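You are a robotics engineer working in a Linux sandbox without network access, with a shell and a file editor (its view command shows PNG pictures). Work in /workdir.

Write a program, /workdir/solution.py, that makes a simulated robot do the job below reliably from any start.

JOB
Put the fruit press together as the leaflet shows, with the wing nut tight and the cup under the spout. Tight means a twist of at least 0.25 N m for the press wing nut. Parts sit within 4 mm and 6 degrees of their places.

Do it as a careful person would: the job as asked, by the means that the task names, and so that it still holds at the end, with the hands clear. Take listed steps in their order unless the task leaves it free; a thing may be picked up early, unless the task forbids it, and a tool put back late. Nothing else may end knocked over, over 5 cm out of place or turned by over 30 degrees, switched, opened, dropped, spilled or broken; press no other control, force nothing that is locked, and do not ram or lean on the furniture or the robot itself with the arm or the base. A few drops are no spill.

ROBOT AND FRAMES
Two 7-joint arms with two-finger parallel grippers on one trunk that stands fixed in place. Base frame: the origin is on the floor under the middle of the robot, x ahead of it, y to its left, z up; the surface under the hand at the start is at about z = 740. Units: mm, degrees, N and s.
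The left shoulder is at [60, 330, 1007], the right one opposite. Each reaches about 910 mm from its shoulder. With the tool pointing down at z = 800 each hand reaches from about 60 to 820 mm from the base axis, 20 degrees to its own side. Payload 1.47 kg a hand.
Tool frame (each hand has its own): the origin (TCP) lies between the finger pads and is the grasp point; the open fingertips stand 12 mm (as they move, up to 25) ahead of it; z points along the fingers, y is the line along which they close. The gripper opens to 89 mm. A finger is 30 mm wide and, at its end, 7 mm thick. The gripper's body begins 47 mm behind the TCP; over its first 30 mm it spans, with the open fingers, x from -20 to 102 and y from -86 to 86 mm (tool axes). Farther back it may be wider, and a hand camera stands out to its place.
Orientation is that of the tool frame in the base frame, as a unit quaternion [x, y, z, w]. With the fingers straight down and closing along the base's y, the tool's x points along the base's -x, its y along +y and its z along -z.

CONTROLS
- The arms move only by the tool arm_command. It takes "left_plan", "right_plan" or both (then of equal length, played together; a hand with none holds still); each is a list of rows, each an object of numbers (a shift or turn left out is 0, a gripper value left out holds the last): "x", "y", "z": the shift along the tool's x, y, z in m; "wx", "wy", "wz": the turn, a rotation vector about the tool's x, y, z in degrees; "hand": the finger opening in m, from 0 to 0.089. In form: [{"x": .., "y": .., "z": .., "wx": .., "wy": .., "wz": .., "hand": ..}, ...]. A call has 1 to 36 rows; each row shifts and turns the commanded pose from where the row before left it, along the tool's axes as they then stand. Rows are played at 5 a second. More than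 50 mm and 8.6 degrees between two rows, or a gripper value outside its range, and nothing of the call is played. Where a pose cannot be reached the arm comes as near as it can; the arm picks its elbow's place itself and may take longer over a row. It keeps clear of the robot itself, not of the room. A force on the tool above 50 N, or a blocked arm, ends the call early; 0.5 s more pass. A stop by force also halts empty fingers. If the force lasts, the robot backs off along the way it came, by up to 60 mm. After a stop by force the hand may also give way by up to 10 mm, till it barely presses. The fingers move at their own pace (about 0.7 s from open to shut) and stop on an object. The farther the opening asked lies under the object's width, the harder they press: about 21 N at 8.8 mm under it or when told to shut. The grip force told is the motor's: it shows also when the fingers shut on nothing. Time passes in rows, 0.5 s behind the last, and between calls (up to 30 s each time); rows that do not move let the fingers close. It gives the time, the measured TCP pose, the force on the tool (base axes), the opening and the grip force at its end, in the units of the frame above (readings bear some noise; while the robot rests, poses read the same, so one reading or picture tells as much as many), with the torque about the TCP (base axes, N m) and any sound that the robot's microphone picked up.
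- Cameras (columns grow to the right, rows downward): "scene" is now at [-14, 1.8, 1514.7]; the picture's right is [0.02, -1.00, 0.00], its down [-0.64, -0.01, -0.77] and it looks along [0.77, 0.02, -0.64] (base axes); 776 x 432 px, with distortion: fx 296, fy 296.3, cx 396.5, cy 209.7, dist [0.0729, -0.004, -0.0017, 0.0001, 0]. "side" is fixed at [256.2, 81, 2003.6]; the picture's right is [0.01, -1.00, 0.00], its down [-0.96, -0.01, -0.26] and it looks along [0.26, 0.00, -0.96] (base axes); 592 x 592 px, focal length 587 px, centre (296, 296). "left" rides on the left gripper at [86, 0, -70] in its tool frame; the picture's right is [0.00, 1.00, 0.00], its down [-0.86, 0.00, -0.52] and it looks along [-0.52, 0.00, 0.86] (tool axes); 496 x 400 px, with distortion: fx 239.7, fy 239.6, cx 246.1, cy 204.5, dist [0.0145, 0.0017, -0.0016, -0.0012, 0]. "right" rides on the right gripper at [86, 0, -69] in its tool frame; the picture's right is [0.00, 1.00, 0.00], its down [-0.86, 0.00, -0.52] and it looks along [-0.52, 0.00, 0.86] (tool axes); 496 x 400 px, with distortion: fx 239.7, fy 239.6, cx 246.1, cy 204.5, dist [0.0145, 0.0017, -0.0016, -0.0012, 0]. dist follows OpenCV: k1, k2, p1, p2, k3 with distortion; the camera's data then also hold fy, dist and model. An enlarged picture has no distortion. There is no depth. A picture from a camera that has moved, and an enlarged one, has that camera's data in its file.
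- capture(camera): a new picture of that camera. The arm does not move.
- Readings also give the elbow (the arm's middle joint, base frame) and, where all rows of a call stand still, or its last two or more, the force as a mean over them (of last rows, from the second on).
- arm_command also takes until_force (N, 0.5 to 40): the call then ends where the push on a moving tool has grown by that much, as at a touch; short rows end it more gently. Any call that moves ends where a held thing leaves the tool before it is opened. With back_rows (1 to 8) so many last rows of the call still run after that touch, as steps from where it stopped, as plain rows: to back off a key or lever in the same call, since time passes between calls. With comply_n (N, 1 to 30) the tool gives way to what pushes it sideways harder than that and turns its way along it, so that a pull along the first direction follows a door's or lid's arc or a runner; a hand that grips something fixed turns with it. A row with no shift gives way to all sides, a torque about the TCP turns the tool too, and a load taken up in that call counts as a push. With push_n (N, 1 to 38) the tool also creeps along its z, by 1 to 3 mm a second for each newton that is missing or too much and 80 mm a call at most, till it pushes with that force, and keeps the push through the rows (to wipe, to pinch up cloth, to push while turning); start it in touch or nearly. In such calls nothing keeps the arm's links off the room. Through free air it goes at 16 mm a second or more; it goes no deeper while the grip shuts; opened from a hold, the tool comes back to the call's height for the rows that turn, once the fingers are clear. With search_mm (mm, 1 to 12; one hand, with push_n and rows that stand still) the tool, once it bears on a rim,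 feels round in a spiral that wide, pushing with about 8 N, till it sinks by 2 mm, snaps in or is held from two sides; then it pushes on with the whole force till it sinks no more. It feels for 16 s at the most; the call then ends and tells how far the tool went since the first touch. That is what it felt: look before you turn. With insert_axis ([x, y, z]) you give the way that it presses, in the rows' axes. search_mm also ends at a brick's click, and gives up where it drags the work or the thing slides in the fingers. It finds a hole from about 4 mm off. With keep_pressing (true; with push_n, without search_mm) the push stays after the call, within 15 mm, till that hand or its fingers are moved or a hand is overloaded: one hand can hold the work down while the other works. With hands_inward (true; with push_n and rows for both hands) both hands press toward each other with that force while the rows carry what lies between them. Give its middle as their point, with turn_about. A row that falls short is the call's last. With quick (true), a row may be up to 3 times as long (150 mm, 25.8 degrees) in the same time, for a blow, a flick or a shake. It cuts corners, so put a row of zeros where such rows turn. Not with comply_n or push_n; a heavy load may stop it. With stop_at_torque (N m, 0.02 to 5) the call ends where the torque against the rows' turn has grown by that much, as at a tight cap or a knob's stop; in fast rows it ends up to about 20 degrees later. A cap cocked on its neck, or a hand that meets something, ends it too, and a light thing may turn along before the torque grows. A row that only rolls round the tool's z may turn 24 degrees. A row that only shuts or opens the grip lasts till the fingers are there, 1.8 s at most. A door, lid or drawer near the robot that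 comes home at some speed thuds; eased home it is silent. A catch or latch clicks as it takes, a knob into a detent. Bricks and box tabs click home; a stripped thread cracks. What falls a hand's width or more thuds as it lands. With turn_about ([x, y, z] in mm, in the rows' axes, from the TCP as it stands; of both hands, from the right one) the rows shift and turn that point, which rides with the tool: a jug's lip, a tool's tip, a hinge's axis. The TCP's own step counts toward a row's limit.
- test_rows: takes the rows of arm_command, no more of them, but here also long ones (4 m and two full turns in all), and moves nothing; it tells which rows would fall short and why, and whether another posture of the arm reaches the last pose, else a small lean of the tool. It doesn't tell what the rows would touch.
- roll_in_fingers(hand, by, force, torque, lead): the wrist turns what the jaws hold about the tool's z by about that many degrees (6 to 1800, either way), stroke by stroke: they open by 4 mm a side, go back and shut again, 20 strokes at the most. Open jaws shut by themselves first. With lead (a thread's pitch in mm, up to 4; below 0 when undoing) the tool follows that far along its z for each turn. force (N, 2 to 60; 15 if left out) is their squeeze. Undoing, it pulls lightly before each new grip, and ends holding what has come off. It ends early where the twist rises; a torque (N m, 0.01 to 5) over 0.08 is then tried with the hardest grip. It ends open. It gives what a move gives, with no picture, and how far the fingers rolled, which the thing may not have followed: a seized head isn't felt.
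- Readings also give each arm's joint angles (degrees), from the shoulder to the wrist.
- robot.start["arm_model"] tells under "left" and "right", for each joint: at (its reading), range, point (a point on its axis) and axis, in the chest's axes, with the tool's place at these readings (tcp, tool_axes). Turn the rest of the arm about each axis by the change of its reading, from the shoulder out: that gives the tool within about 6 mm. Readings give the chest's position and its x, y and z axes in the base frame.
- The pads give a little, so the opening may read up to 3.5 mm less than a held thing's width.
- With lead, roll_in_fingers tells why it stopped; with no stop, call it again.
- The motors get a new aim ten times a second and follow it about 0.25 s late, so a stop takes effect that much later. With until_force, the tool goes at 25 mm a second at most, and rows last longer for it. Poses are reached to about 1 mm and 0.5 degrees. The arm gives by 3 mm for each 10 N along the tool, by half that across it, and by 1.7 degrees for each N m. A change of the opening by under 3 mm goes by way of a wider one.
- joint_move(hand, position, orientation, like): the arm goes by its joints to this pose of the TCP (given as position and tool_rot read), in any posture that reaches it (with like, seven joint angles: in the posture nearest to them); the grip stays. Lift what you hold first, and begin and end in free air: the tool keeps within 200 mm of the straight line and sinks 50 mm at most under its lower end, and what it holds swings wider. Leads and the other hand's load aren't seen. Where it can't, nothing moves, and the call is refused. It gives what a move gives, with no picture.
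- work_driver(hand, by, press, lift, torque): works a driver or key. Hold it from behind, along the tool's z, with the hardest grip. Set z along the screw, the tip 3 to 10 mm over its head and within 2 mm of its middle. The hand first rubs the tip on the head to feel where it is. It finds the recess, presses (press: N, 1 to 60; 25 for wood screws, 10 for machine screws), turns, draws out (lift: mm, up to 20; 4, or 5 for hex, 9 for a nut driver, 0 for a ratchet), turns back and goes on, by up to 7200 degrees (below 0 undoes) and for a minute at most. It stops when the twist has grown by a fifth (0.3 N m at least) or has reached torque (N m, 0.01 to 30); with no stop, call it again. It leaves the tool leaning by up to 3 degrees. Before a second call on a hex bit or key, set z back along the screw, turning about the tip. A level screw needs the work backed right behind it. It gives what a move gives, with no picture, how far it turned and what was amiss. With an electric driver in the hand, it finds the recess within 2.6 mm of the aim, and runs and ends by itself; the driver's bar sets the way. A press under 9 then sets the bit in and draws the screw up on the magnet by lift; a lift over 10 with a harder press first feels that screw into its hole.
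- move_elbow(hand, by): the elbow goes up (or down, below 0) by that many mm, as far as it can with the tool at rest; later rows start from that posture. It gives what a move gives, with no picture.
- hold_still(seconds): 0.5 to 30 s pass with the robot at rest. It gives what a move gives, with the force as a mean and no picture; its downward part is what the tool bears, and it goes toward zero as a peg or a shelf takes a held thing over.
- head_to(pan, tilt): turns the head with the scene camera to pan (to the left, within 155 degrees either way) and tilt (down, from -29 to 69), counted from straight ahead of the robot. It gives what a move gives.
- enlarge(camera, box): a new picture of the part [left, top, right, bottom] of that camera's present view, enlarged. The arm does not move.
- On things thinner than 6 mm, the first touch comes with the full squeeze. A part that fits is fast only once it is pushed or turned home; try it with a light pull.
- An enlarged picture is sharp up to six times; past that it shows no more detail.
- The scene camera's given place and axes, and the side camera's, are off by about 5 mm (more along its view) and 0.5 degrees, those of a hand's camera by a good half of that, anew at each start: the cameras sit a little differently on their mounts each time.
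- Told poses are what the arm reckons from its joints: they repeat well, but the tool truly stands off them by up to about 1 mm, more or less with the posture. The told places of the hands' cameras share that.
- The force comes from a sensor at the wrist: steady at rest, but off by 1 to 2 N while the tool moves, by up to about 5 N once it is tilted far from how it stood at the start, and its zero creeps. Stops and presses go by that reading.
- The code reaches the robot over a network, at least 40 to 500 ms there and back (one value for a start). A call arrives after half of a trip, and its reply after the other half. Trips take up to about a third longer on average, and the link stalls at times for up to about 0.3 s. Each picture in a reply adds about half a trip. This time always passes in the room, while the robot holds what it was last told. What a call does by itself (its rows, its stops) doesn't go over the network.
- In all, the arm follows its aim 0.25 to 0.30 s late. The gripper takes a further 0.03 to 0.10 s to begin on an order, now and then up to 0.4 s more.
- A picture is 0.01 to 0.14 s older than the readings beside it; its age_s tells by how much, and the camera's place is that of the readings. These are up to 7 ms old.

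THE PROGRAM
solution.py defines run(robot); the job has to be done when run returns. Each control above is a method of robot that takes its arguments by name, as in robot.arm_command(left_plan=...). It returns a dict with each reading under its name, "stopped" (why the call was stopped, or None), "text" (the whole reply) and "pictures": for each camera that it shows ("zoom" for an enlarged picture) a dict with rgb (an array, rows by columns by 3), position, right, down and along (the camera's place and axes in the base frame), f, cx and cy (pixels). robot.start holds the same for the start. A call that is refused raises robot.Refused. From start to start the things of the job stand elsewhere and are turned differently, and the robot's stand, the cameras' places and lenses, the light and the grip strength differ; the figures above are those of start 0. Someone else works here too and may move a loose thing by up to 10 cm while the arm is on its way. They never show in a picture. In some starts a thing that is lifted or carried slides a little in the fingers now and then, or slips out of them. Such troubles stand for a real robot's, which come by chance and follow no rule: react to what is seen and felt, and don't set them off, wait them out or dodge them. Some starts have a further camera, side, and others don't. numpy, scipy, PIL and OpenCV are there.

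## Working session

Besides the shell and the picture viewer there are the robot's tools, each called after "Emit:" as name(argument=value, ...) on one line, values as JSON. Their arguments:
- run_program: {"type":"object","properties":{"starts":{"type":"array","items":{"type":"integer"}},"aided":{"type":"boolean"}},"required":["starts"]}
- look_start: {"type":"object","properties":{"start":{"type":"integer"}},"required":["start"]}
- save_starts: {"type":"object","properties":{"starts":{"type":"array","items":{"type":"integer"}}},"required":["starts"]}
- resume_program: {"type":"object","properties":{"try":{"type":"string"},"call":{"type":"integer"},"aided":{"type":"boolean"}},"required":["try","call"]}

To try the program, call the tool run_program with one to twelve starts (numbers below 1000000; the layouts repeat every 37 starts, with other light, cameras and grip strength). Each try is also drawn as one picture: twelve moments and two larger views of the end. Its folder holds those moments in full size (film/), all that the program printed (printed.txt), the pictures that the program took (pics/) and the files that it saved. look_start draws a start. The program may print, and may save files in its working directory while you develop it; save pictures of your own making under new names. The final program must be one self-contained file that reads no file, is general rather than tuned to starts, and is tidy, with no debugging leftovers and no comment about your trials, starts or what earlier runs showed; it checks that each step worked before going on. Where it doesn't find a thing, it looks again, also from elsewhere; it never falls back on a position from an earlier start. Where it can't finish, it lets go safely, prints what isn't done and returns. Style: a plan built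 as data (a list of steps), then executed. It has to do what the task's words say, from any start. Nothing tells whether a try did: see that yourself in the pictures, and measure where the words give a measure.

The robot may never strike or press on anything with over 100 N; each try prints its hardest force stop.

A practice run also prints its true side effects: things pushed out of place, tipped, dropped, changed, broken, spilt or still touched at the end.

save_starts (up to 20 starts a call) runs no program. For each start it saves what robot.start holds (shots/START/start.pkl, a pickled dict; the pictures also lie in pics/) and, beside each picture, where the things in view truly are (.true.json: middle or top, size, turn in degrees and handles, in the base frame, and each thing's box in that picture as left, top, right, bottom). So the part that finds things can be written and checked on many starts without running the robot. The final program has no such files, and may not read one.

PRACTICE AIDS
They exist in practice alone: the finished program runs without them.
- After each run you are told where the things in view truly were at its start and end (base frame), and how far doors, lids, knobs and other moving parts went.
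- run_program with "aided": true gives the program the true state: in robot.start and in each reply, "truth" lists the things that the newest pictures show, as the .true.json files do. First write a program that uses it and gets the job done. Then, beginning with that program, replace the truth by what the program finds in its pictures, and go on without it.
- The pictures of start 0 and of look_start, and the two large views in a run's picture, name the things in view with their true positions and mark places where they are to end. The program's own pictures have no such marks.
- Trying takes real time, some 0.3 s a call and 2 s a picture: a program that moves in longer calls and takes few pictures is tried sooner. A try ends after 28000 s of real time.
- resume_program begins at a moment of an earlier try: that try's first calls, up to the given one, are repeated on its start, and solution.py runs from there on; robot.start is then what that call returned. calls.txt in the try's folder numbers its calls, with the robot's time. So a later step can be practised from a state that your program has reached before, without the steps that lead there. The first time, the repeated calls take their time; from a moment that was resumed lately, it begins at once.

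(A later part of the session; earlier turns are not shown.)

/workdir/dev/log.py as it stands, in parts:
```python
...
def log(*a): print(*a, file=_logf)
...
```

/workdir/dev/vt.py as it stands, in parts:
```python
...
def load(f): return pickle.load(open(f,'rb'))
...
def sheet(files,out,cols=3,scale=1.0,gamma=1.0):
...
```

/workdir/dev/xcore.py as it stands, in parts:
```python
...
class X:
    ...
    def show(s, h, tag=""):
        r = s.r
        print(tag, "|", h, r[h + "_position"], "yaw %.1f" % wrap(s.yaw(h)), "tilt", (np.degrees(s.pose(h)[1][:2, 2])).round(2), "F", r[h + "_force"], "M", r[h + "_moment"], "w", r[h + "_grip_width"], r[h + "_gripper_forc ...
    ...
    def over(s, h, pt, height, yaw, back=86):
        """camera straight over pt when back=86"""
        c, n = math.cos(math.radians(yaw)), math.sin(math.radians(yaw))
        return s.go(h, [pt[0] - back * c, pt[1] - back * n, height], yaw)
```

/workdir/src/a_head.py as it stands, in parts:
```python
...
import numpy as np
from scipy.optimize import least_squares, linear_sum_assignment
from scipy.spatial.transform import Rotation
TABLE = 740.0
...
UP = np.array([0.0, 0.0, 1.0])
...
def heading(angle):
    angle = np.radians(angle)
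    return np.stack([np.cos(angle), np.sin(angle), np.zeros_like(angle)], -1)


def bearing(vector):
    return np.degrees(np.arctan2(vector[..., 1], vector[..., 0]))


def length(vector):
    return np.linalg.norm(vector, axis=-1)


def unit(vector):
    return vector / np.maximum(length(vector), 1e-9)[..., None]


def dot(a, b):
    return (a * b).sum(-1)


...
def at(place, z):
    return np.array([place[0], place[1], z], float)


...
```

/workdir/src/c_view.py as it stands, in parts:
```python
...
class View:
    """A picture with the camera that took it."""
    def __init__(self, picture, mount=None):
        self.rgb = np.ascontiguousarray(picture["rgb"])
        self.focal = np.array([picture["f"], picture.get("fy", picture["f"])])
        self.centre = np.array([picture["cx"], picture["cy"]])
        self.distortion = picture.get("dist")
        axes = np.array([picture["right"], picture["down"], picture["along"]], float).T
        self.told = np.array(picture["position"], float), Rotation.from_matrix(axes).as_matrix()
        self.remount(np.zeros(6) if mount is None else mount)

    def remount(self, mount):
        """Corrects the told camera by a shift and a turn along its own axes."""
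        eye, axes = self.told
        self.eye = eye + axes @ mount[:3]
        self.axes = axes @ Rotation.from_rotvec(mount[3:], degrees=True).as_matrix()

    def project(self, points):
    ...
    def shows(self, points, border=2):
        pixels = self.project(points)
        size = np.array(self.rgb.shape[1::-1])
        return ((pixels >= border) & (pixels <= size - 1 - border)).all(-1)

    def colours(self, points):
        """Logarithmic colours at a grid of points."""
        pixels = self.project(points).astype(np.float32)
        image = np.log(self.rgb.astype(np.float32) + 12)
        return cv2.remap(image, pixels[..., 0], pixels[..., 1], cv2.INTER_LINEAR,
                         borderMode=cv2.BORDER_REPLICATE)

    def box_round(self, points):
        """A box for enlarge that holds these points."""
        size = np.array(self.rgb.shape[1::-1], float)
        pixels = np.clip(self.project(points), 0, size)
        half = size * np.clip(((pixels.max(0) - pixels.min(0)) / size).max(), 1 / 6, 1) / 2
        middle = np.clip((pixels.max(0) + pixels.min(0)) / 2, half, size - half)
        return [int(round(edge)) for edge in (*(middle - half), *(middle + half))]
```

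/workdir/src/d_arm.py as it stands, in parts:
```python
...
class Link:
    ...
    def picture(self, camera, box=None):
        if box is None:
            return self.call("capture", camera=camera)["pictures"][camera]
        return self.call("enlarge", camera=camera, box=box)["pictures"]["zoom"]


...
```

View /workdir/tmp/s.png

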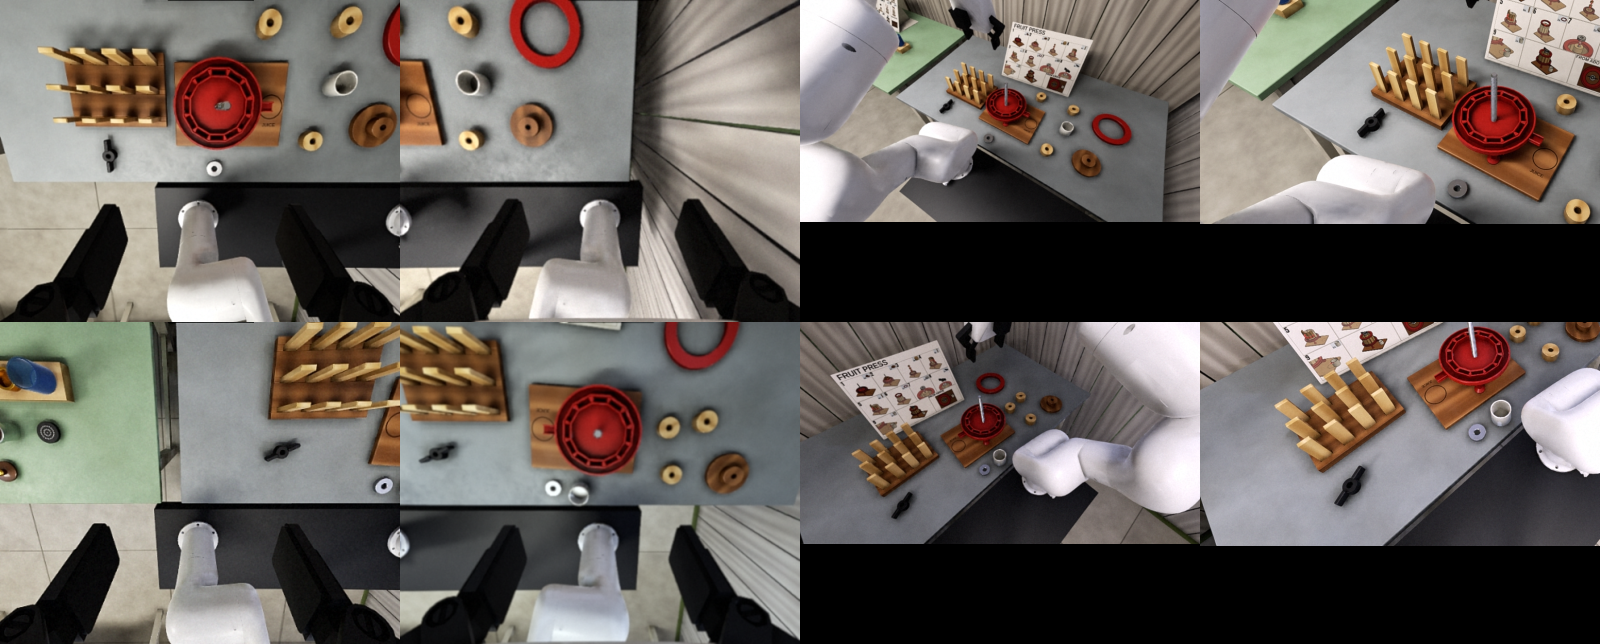

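```bash
cd /workdir/src; python3 - <<'EOF'
s=open('c_view.py').read()
s=s.replace('''        self.rgb = np.ascontiguousarray(picture["rgb"])
''','''        self.image = np.log(np.ascontiguousarray(picture["rgb"], np.float32) + 12)
        self.size = np.array(self.image.shape[1::-1])
        tint = (self.image - self.image.mean(-1, keepdims=True)).reshape(-1, 3)
        greyish = tint[length(tint) < 0.2]
        if len(greyish):
            self.image -= np.median(greyish, axis=0)
''')
s=s.replace('''        size = np.array(self.rgb.shape[1::-1])
        return ((pixels >= border) & (pixels <= size - 1 - border)).all(-1)
''','''        return ((pixels >= border) & (pixels <= self.size - 1 - border)).all(-1)

    def grain(self, point):
        """The size of a pixel at that point."""
        return float(length(point - self.eye) / self.focal[0])
''')
s=s.replace('''    def colours(self, points):
        """Logarithmic colours at a grid of points."""
        pixels = self.project(points).astype(np.float32)
        image = np.log(self.rgb.astype(np.float32) + 12)
''','''    def colours(self, points, blur=0.0):
        """Logarithmic, white-balanced colours at a grid of points."""
        pixels = self.project(points).astype(np.float32)
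        image = cv2.GaussianBlur(self.image, (0, 0), blur) if blur > 0.5 else self.image
''')
s=s.replace('''        size = np.array(self.rgb.shape[1::-1], float)
        pixels = np.clip(self.project(points), 0, size)
        half = size * np.clip(((pixels.max(0) - pixels.min(0)) / size).max(), 1 / 6, 1) / 2
        middle = np.clip((pixels.max(0) + pixels.min(0)) / 2, half, size - half)
''','''        pixels = np.clip(self.project(points), 0, self.size)
        half = self.size * np.clip((np.ptp(pixels, axis=0) / self.size).max(), 1 / 6, 1) / 2
        middle = np.clip((pixels.max(0) + pixels.min(0)) / 2, half, self.size - half)
''')
s+='''
# An outline is an array of edge points, one a row: point, tangent, normal and a sign. The sign is
# 1 if the picture gets brighter along the normal, -1 if it gets darker, and 0 if either may be.
# A placing is an array [x, y, z, yaw, pitch, roll] of a part's foot, upright at zero.

def circle(radius, z, sign=0, spacing=3.0):
    angles = np.linspace(0, 360, int(np.clip(2 * np.pi * radius / spacing, 24, 90)), endpoint=False)
    out = heading(angles)
    return np.c_[radius * out + z * UP, heading(angles + 90), out, np.full(len(out), sign)]


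def line(start, end, normal, sign=0, spacing=4.0):
    start, end = np.array(start, float), np.array(end, float)
    points = np.linspace(start, end, max(2, round(length(end - start) / spacing) + 1))
    return np.c_[points, np.tile([*unit(end - start), *normal, sign], (len(points), 1))]


def rectangle(half_x, half_y, z, corner=2.5):
    x, y = half_x - corner, half_y - corner
    return np.vstack([line((-x, s * half_y, z), (x, s * half_y, z), (0, s, 0)) for s in (1, -1)]
                     + [line((s * half_x, -y, z), (s * half_x, y, z), (s, 0, 0), spacing=2) for s in (1, -1)])


def facing(edges, eye):
    """The edges whose wall is turned toward the eye."""
    return edges[dot(edges[:, 6:9], unit(eye - edges[:, :3])) > 0.08]


def placing_of(place, z=TABLE, yaw=0.0):
    return np.array([place[0], place[1], z, yaw, 0.0, 0.0])


def turn_of(placing):
    return Rotation.from_euler("ZYX", placing[3:], degrees=True).as_matrix()


def placed(edges, placing):
    turn = turn_of(placing).T
    return np.c_[edges[:, :3] @ turn + placing[:3], edges[:, 3:6] @ turn, edges[:, 6:9] @ turn, edges[:, 9]]


def seen_from(outline, placing, view):
    """The part's edges, in its own frame, that this view should show."""
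    edges = outline((view.eye - placing[:3]) @ turn_of(placing))
    return edges[view.shows(placed(edges, placing)[:, :3], border=5)]


def trace(view, edges, span):
    """For each edge point, the ray (camera axes) to the clearest edge near it, and its contrast."""
    points, tangents, normals, signs = edges[:, :3], edges[:, 3:6], edges[:, 6:9], edges[:, 9:]
    width = max(view.grain(points.mean(0)), span / 10)
    across = np.arange(-math.ceil(2 * span / width) - 5, math.ceil(2 * span / width) + 6) * width / 2
    colours = np.mean([view.colours((points + along * tangents)[:, None] + across[:, None] * normals[:, None])
                       for along in np.linspace(-1.2, 1.2, 5)], axis=0)
    slope = gaussian_filter1d(colours, 1.8, axis=1, order=1)[:, 4:-4] * 4.5
    across = across[4:-4]
    contrast = np.where(signs == 0, length(slope) / math.sqrt(3), signs * slope[..., 0])
    before, middle, after = contrast[:, :-2], contrast[:, 1:-1], contrast[:, 2:]
    peaks = np.where((middle >= before) & (middle > after), np.maximum(middle, 0), 0)
    best = np.arange(len(edges)), np.argmax(np.sqrt(peaks) * np.exp(-(across[1:-1] / span) ** 2), axis=1)
    bend = np.minimum(before[best] + after[best] - 2 * middle[best], -1e-6)
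    offset = across[1:-1][best[1]] + np.clip((before[best] - after[best]) / (2 * bend), -1, 1) * width / 2
    return unit(points + offset[:, None] * normals - view.eye) @ view.axes, peaks[best]


def fit(views, outline, guess, freedom, spans=(3.0, 1.5, 0.8), mount=None):
    """Fits an outline to the pictures.

    freedom tells how far the placing may be off, along its own heading and in its angles. With
    mount, the views' camera mount is fitted too. Gives the placing, the share of the edges that
    were found in place, and the mount.
    """
    scale = np.r_[freedom, np.zeros(6) if mount is None else (2.5, 2.5, 3.5, 0.35, 0.35, 0.35)]
    free = scale > 0
    flat = turn_of(guess * [1, 1, 1, 1, 0, 0])

    def unpack(values):
        change = np.zeros(12)
        change[free] = values * scale[free]
        for view in views if mount is not None else ():
            view.remount(mount + change[6:])
        return guess + np.r_[flat @ change[:3], change[3:6]], change[6:]

    def misses(values, matches):
        placing, gaps = unpack(values)[0], []
        for view, edges, rays in matches:
            edges = placed(edges, placing)
            gaps.append(dot(edges[:, :3] - view.eye, unit(np.cross(rays @ view.axes.T, edges[:, 3:6]))))
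        return np.concatenate(gaps)

    def errors(values, matches, span):
        gaps = misses(values, matches) / (0.3 * span)
        return np.r_[np.sign(gaps) * np.sqrt(np.log1p(gaps ** 2)), values]

    values = np.zeros(free.sum())
    for span in spans:
        placing, matches, expected = unpack(values)[0], [], 0
        for view in views:
            edges = seen_from(outline, placing, view)
            expected += len(edges)
            if len(edges):
                rays, contrast = trace(view, placed(edges, placing), span)
                matches.append((view, edges[contrast > 0.04], rays[contrast > 0.04]))
        if sum(len(edges) for _, edges, _ in matches) < 12:
            return guess, 0.0, mount
        values = least_squares(errors, values, args=(matches, span), max_nfev=25).x
    share = (np.abs(misses(values, matches)) < 0.5).sum() / expected
    placing, change = unpack(values)
    return placing, share, None if mount is None else mount + change


class Plan:
    """A view redrawn from above at one height, to slide patterns over."""

    def __init__(self, view, centre, z, half, step):
        xs, ys = (np.arange(-reach, reach + step, step) for reach in np.broadcast_to(half, 2))
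        self.points = np.stack(np.broadcast_arrays(centre[0] + xs[:, None], centre[1] + ys, z), -1)
        self.step = step
        self.seen = view.shows(self.points)
        self.colours = view.colours(self.points, 0.5 * step / view.grain(at(centre, z)))
        red, green, blue = np.moveaxis(self.colours, -1, 0)
        self.light = self.colours.mean(-1)
        self.red = ramp(red - green, 0.45, 0.8) * ramp((red - green) / np.maximum(red - blue, 0.1), 0.65, 0.85)
        self.wood = ramp(red - blue, 0.3, 0.55) * (1 - self.red)
        self.pale = self.wood * ramp((red - green) / np.maximum(red - blue, 0.1), 0.52, 0.4)
        self.grey = ramp(np.ptp(self.colours, axis=-1), 0.45, 0.25)

    def mean(self, layer, offsets, weights=1.0):
        """At each place, the layer's mean over these offsets from it."""
        cells = np.round(offsets[:, :2] / self.step).astype(int)
        reach = np.abs(cells).max()
        kernel = np.zeros((2 * reach + 1,) * 2, np.float32)
        np.add.at(kernel, tuple((cells + reach).T), weights / len(cells))
        return cv2.filter2D((layer * self.seen).astype(np.float32), -1, kernel, borderType=cv2.BORDER_CONSTANT)

    def band(self, layer, inner, outer):
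        radii = np.linspace(inner, outer, 4)
        return self.mean(layer, np.vstack([circle(radius, 0, spacing=1.5) for radius in radii]))

    def match(self, edges):
        """At each place, how well the picture's edges run along these: 1 at best."""
        dx, dy = np.gradient(cv2.GaussianBlur(self.colours, (0, 0), 0.7), axis=(0, 1))
        power = dot(dx, dx) + dot(dy, dy) + 0.004
        double = 2 * np.radians(bearing(edges[:, 6:9]))
        return (self.mean((dot(dx, dx) - dot(dy, dy)) / power, edges, np.cos(double))
                + self.mean(2 * dot(dx, dy) / power, edges, np.sin(double)))


def ramp(value, zero, one):
    return np.clip((value - zero) / (one - zero), 0, 1)

'''
open('c_view.py','w').write(s)
s=open('a_head.py').read()
s=s.replace("from scipy.optimize","from scipy.ndimage import gaussian_filter1d\nfrom scipy.optimize")
open('a_head.py','w').write(s)
EOF
cat > /workdir/dev/lib.py <<'EOF'
import glob as _g, pickle, sys, json
for _f in sorted(_g.glob('/workdir/src/[a-z]_*.py')): exec(compile(open(_f).read(), _f, 'exec'))
sys.path.insert(0,'/workdir/dev')
from vt import sheet
np.set_printoptions(suppress=True, linewidth=200, precision=2)
def LV(f, mount=None):
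    p=pickle.load(open(f,'rb')); v=View(p,mount); v.rgb=p['rgb']; v.p=p; return v
def draw(v, edges, k=1, col=(0,255,0)):
    im=(255*(v.rgb[:,:,::-1]/255.)**0.7).astype('u1'); im=cv2.resize(im,None,fx=k,fy=k,interpolation=cv2.INTER_CUBIC)
    for u in v.project(edges[:,:3]):
        if np.abs(u).max()<3000: cv2.circle(im,(int(round(((u[0]+.5)*k-.5)*16)),int(round(((u[1]+.5)*k-.5)*16))),14,col,-1,cv2.LINE_AA,4)
    return im
EOF
cat > /workdir/tmp/cal.py <<'EOF'
exec(open('/workdir/dev/lib.py').read())
R='/workdir/runs/006_start19/'; R4='/workdir/runs/004_start19/'
def ring(Ro,Ri,z=0):
    e=[]
    for k in range(12):
        side=np.vstack([line((Ro,-16,z),(Ro,16,z),(1,0,0),-1),line((Ri,-12,z),(Ri,12,z),(1,0,0),1)])
        e.append(placed(side,placing_of((0,0),0,30*k)))
    return np.vstack(e)
V=[LV(R+n+'.pkl') for n in ('b0','b1','b2')]+[LV(R4+n+'.pkl') for n in ('b1','b3','b6','b7')]
g=placing_of((516,183),835,-91); m=np.zeros(6)
for Ro,Ri in [(80,60),(79.5,60.5),(79,61),(78.5,61.5),(78,62)]:
    E=ring(Ro,Ri); print(Ro,Ri,fit(V,lambda eye:E,g,(10,10,5,3,0,0),(4,3,2,1,.6),mount=m))
EOF
python3 /workdir/tmp/cal.py
```

```text
80 60 (array([516.21, 183.1 , 833.96, -90.79,   0.  ,   0.  ]), np.float64(0.6810279667422524), array([-0.57, -1.2 ,  1.35,  0.34,  0.09,  0.01]))
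79.5 60.5 (array([516.08, 183.02, 838.68, -90.8 ,   0.  ,   0.  ]), np.float64(0.898036253776435), array([-0.31,  0.19, -1.96,  0.14,  0.04,  0.04]))
79 61 (array([515.95, 182.96, 842.6 , -90.89,   0.  ,   0.  ]), np.float64(0.49773413897280966), array([ 1.05,  0.43, -4.28, -0.19, -0.24,  0.03]))
78.5 61.5 (array([515.88, 182.93, 844.86, -90.98,   0.  ,   0.  ]), np.float64(0.41056603773584904), array([ 1.15, -2.29, -5.19, -0.88, -0.28,  0.12]))
78 62 (array([516.2 , 183.05, 837.43, -90.57,   0.  ,   0.  ]), np.float64(0.2872260015117158), array([-0.28,  0.71, -0.19,  0.05,  0.11, -0.26]))
```

```bash
cd /workdir; cat > dev/shape.py <<'EOF'
def shapefit(sets, x0, spans, mount0, fitmount=True, verbose=True):
    """sets: list of (views, fn(x, eye)->world edges). dev-only fit with free shape parameters"""
    x=np.r_[x0,mount0]; n=len(x0)
    for span in spans:
        M=[]
        for views,fn in sets:
            for v in views:
                v.remount(x[n:]); eye=v.eye.copy(); e=fn(x[:n],eye); ok=v.shows(e[:,:3],5)
                if 'mask' in fn.__dict__: ok&=fn.mask(e,eye)
                rays,c=trace(v,e,span); ok&=c>0.04; M.append((v,fn,eye,ok,rays[ok]))
        def res(y,raw=False):
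            r=[]
            for v,fn,eye,ok,rays in M:
                v.remount(y[n:] if fitmount else mount0); e=fn(y[:n],eye)[ok]
                r.append(dot(e[:,:3]-v.eye,unit(np.cross(rays@v.axes.T,e[:,3:6]))))
            if raw: return r
            g=np.concatenate(r)/(0.3*span)
            return np.r_[np.sign(g)*np.sqrt(np.log1p(g*g)),(y[n:]-mount0)/[2.5,2.5,3.5,.35,.35,.35],(y[:n]-x0)/20]
        x=least_squares(res,x,max_nfev=30).x
    if verbose: print('x',x[:n],'mount',x[n:],'med',np.array([np.median(np.abs(r)) for r in res(x,True)]))
    return x[:n],x[n:]
def circ(c,r,z,sign=0,n=72):
    a=np.arange(n)*360/n; o=heading(a); return np.c_[r*o+at(c,z),heading(a+90),o,np.full(n,sign)]
EOF
cat > tmp/cal.py <<'EOF'
exec(open('/workdir/dev/lib.py').read()); exec(open('/workdir/dev/shape.py').read())
R='/workdir/runs/006_start19/'; R4='/workdir/runs/004_start19/'
def ring(Ro,Ri,z=0):
    e=[]
    for k in range(12):
        side=np.vstack([line((Ro,-16,z),(Ro,16,z),(1,0,0),-1),line((Ri,-12,z),(Ri,12,z),(1,0,0),1)])
        e.append(placed(side,placing_of((0,0),0,30*k)))
    return np.vstack(e)
V=[LV(R+n+'.pkl') for n in ('b0','b1','b2')]+[LV(R4+n+'.pkl') for n in ('b1','b3','b6','b7')]
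T=[LV(R+n+'.pkl') for n in ('t0','t1','t2')]+V[3:5]
f=lambda x,eye: placed(ring(x[4],x[5]),placing_of(x,x[2],x[3]))
g=lambda x,eye: circ(x,x[6],975,-1)
x,m=shapefit([(V,f),(T,g)],np.array([516,183,837,-90.8,79.7,60.5,5]),(3,2,1,.6,.6),np.zeros(6))
ims=[draw(v,np.vstack([f(x,0),g(x,0)[::3]])) for v in (V[0],V[5],T[0])]
h=lambda y,eye: circ(x,y[0],y[1],-1)
y,_=shapefit([(V,h)],np.array([99,830.]),(5,3,2,1),m,False)
N=[LV(R+'n0.pkl'),LV(R+'n1.pkl'),LV(R4+'n1.pkl'),LV(R4+'r1.pkl')]
h=lambda y,eye: np.vstack([circ(y,y[3],y[2]),circ(y,y[4],y[2],1)])
y,_=shapefit([(N[:3],h)],np.array([377,379,765,17,7.5]),(6,4,3,2,1,.6),m,False)
def wing(w,eye):
    return placed(np.vstack([line((s*w[1],-2,w[2]),(s*w[1],2,w[2]),(s,0,0),1,1) for s in (1,-1)]+[line((s*25,t*w[3],w[2]),(s*44,t*w[3],w[2]),(0,t,0),1) for s in (1,-1) for t in (1,-1)]),placing_of(y,0,w[0]))
def box(w):
    return np.vstack([placed(rectangle((w[1]-w[5])/2,w[3],z,0),placing_of(y[:2]+s*(w[1]+w[5])/2*heading(w[0])[:2],0,w[0])) for s in (1,-1) for z in (w[2],w[4])])
ims+=[draw(v,np.vstack([h(y,0)[::2],circ(y,y[3],740)[::2],box([-28,47.5,772,4.5,746,14])])) for v in N[:3]]
sheet(ims,'/workdir/tmp/s.png',3)
EOF
python3 tmp/cal.py
```

```text
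x [516.09 183.06 834.19 -90.77  79.59  60.35   4.88] mount [-0.46 -1.95  1.87  0.17  0.07  0.02] med [0.13 0.08 0.15 0.05 0.06 0.07 0.04 0.13 0.06 0.11 0.15 0.18]
x [ 99.58 828.97] mount [-0.46 -1.95  1.87  0.17  0.07  0.02] med [0.3  0.3  0.39 0.36 0.33 0.17 0.13]
x [381.12 376.65 764.29  16.29   7.36] mount [-0.46 -1.95  1.87  0.17  0.07  0.02] med [0.12 0.11 0.15]
```

View /workdir/tmp/s.png

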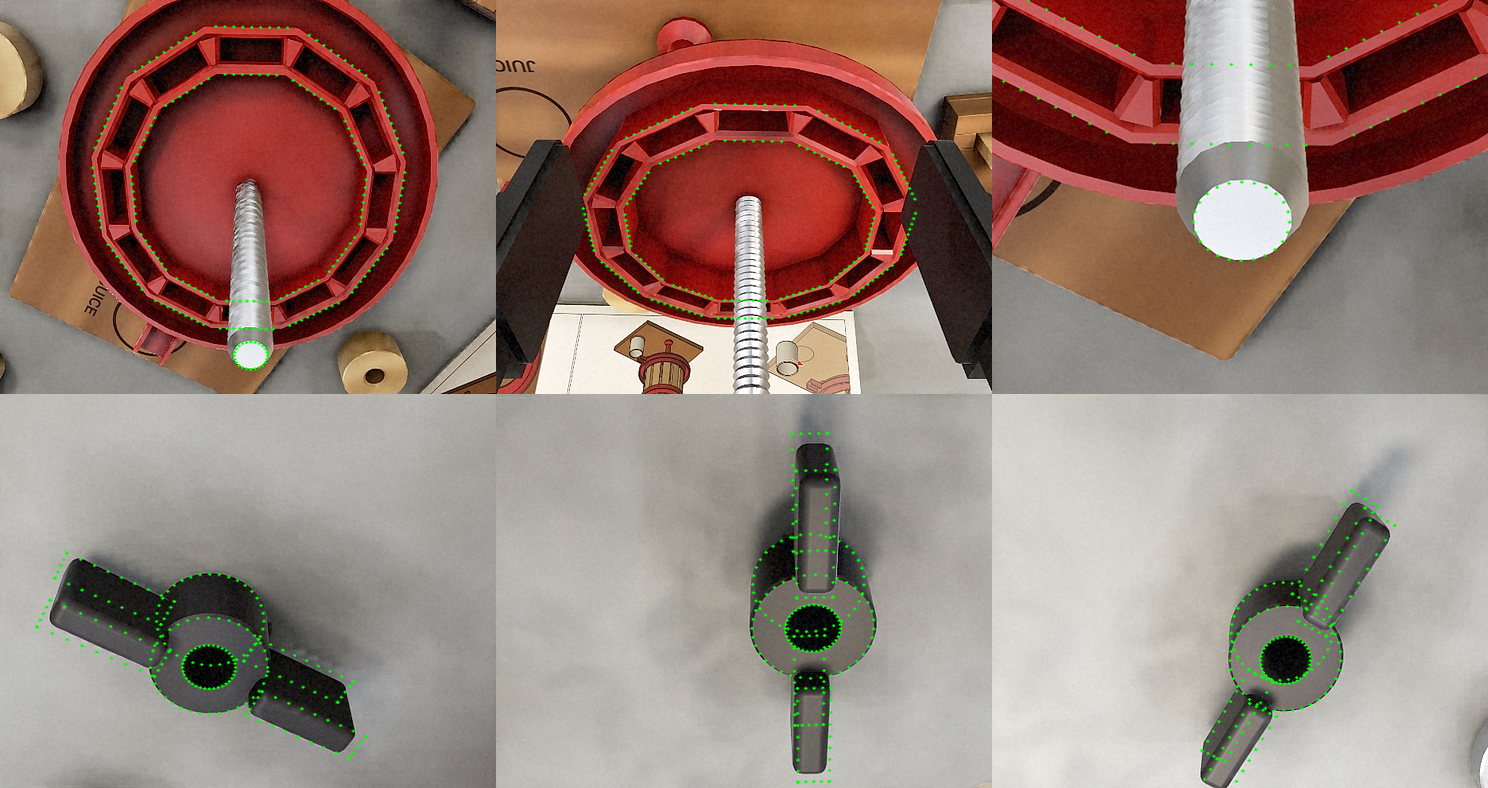

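```bash
cd /workdir && ls -la . src dev && cat src/a_head.py src/b_room.py
```

```text
.:
total 64
drwxr-xr-x  9 agent agent  4096 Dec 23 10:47 .
drwxr-xr-x 22 root  root   4096 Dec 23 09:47 ..
drwxr-xr-x  2 agent agent  4096 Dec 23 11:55 dev
drwxr-xr-x  2 agent agent  4096 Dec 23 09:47 pics
drwxr-xr-x 11 agent agent  4096 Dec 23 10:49 runs
drwxr-xr-x 22 agent agent  4096 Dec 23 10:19 shots
-rw-r--r--  1 agent agent 20593 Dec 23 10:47 solution.py
drwxr-xr-x  2 agent agent  4096 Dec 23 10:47 src
drwxr-xr-x  3 agent agent  4096 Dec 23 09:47 start0
drwxr-xr-x  2 agent agent  4096 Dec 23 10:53 tmp

dev:
total 40
drwxr-xr-x 2 agent agent 4096 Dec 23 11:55 .
drwxr-xr-x 9 agent agent 4096 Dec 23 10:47 ..
-rw-r--r-- 1 agent agent  867 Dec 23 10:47 e.py
-rw-r--r-- 1 agent agent  704 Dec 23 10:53 lib.py
-rw-r--r-- 1 agent agent 1387 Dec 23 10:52 log.py
-rwxr-xr-x 1 agent agent   44 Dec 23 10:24 mk.sh
-rw-r--r-- 1 agent agent 1268 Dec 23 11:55 shape.py
-rw-r--r-- 1 agent agent 1593 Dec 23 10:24 vt.py
-rw-r--r-- 1 agent agent 4476 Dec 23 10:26 xcore.py

src:
total 40
drwxr-xr-x 2 agent agent  4096 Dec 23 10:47 .
drwxr-xr-x 9 agent agent  4096 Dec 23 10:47 ..
-rw-r--r-- 1 agent agent  2249 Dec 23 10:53 a_head.py
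-rw-r--r-- 1 agent agent  3621 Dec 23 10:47 b_room.py
-rw-r--r-- 1 agent agent 10366 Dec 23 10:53 c_view.py
-rw-r--r-- 1 agent agent 10025 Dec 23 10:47 d_arm.py
"""Puts the fruit press together in the order of its leaflet.

Lengths are in mm and angles in degrees, in the robot's base frame. A pose is an array
[x, y, z, yaw, lean, roll]: yaw is the heading of the tool's x (the camera's side), lean tips the
hand's body toward that side, and roll turns it about its x. With both zero the tool points down.
"""
import itertools
import math
from dataclasses import dataclass, field

import cv2
import numpy as np
from scipy.ndimage import gaussian_filter1d
from scipy.optimize import least_squares, linear_sum_assignment
from scipy.spatial.transform import Rotation

TABLE = 740.0
BOARD_TOP = 754.0
TRAY_FLOOR = 810.0
POCKET_TOP = 835.0
POCKET_RADIUS = 70.0
SPINDLE_TOP = 975.0
RACK_TOP = 861.0
UP = np.array([0.0, 0.0, 1.0])


class Trouble(Exception):
    """An action did not have the result that it should have."""


# ---------------------------------------------------------------------------- geometry

def wrap(angle, period=360.0):
    return (angle + period / 2) % period - period / 2


def heading(angle):
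    angle = np.radians(angle)
    return np.stack([np.cos(angle), np.sin(angle), np.zeros_like(angle)], -1)


def bearing(vector):
    return np.degrees(np.arctan2(vector[..., 1], vector[..., 0]))


def length(vector):
    return np.linalg.norm(vector, axis=-1)


def unit(vector):
    return vector / np.maximum(length(vector), 1e-9)[..., None]


def dot(a, b):
    return (a * b).sum(-1)


def square_to(vector, axis):
    return unit(vector - dot(vector, axis)[..., None] * axis)


def at(place, z):
    return np.array([place[0], place[1], z], float)


def pose_of(position, yaw=0.0, lean=0.0):
    return np.array([*position, yaw, lean, 0.0], float)


def moved(pose, shift):
    return pose + np.r_[shift, 0.0, 0.0, 0.0]


def axes_of(pose):
    """The tool's axes, as columns, for one pose or for many."""
    return Rotation.from_euler("ZYX", pose[..., 3:] + [0, 0, 180], degrees=True).as_matrix()


def between(start, end, step, turn):
    """Poses along a straight move, its start left out."""
    change = end - start
    count = max(1, math.ceil(max(length(change[:3]) / step, np.abs(change[3:]).sum() / turn)))
    return start + np.arange(1, count + 1)[:, None] / count * change


# ---------------------------------------------------------------------------- shapes and room

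def loft(*sections, spacing=18.0):
    """Points on a solid with rectangular sections (z, x from, x to, y from, y to)."""
    points = []
    for first, last in itertools.pairwise(np.array(sections, float)):
        layers = math.ceil(abs(last[0] - first[0]) / spacing) + 1
        for z, x0, x1, y0, y1 in np.linspace(first, last, layers):
            xs = np.linspace(x0, x1, math.ceil(abs(x1 - x0) / spacing) + 1)
            ys = np.linspace(y0, y1, math.ceil(abs(y1 - y0) / spacing) + 1)
            points += [(x, y, z) for x in xs for y in ys if x in (x0, x1) or y in (y0, y1)]
    return np.array(points)


HAND_BODY = np.vstack([
    loft((-48, -19, 27, -50, 50), (-100, -30, 33, -50, 50), (-192, -37, 37, -46, 46), spacing=26),
    loft((-83, -56, -32, -16, 16), (-122, -56, -32, -16, 16)),
    loft((-68, 88, 98, -14, 14), (-84, 76, 110, -14, 14), (-100, 84, 102, -14, 14)),
    [(x, 0, -48) for x in (-8, 4, 16)] + [(50, 0, -112), (66, 0, -101)],
])


def fingertip(opening):
    """How far the fingertips stand ahead of the TCP."""
    return math.sqrt(55 ** 2 - (opening / 2 - 8.6) ** 2) - 29.7


def hand_points(opening):
    gap, tip = opening / 2, fingertip(opening)
    finger = np.vstack([
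        loft((tip, -16, 16, gap, gap + 7), (tip - 10, -16, 16, gap, gap + 14),
             (tip - 46, -16, 16, gap, gap + 18)),
        loft((tip - 46, -7, 7, gap + 18, gap + 20), (-36 - gap * 0.76, -7, 7, 50, 53 + gap * 0.74)),
    ])
    return np.vstack([HAND_BODY, finger, finger * [1, -1, 1]])


@dataclass
class Prism:
    """An upright obstacle: a rectangle of these half sides, grown by a radius."""
    place: np.ndarray
    top: float
    radius: float = 0.0
    half: tuple = (0.0, 0.0)
    yaw: float = 0.0

    def distance(self, points):
        x, y = points[..., 0] - self.place[0], points[..., 1] - self.place[1]
        cos, sin, _ = heading(self.yaw)
        along = np.maximum(np.abs(x * cos + y * sin) - self.half[0], 0)
        across = np.maximum(np.abs(y * cos - x * sin) - self.half[1], 0)
        beside, above = np.hypot(along, across) - self.radius, points[..., 2] - self.top
        return np.where(above > 0, np.hypot(np.maximum(beside, 0), above), np.maximum(beside, above))


@dataclass
class Leaflet:
    """The leaflet, which leans back from its foot line; yaw is the way that it leans."""
    place: np.ndarray
    yaw: float
    half_width: float = 230.0
    top: float = 1005.0

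    def distance(self, points):
        offset = points - at(self.place, TABLE)
        ahead = offset @ (0.5 * UP - 0.866 * heading(self.yaw))
        beside = np.abs(offset @ heading(self.yaw + 90)) - self.half_width
        return np.maximum(np.maximum(ahead, beside), points[..., 2] - self.top)


@dataclass
class Room:
    """What the arms have to keep clear of, by name."""
    things: dict = field(default_factory=dict)
    wall: float = -math.inf

    def clearance(self, points, radii, ignore=()):
        """The least gap for each set of balls (points: poses by balls by 3)."""
        gap = points[..., 1] - self.wall
        if "table" not in ignore:
            gap = np.minimum(gap, points[..., 2] - TABLE)
        gap = gap - radii
        low = (points[..., 2] - radii).min(0)
        for name, solids in self.things.items():
            for solid in solids if name not in ignore else ():
                near = low < solid.top + 40
                gap[:, near] = np.minimum(gap[:, near], solid.distance(points[:, near]) - radii[near])
        return np.minimum(gap.min(-1), 40.0)
```

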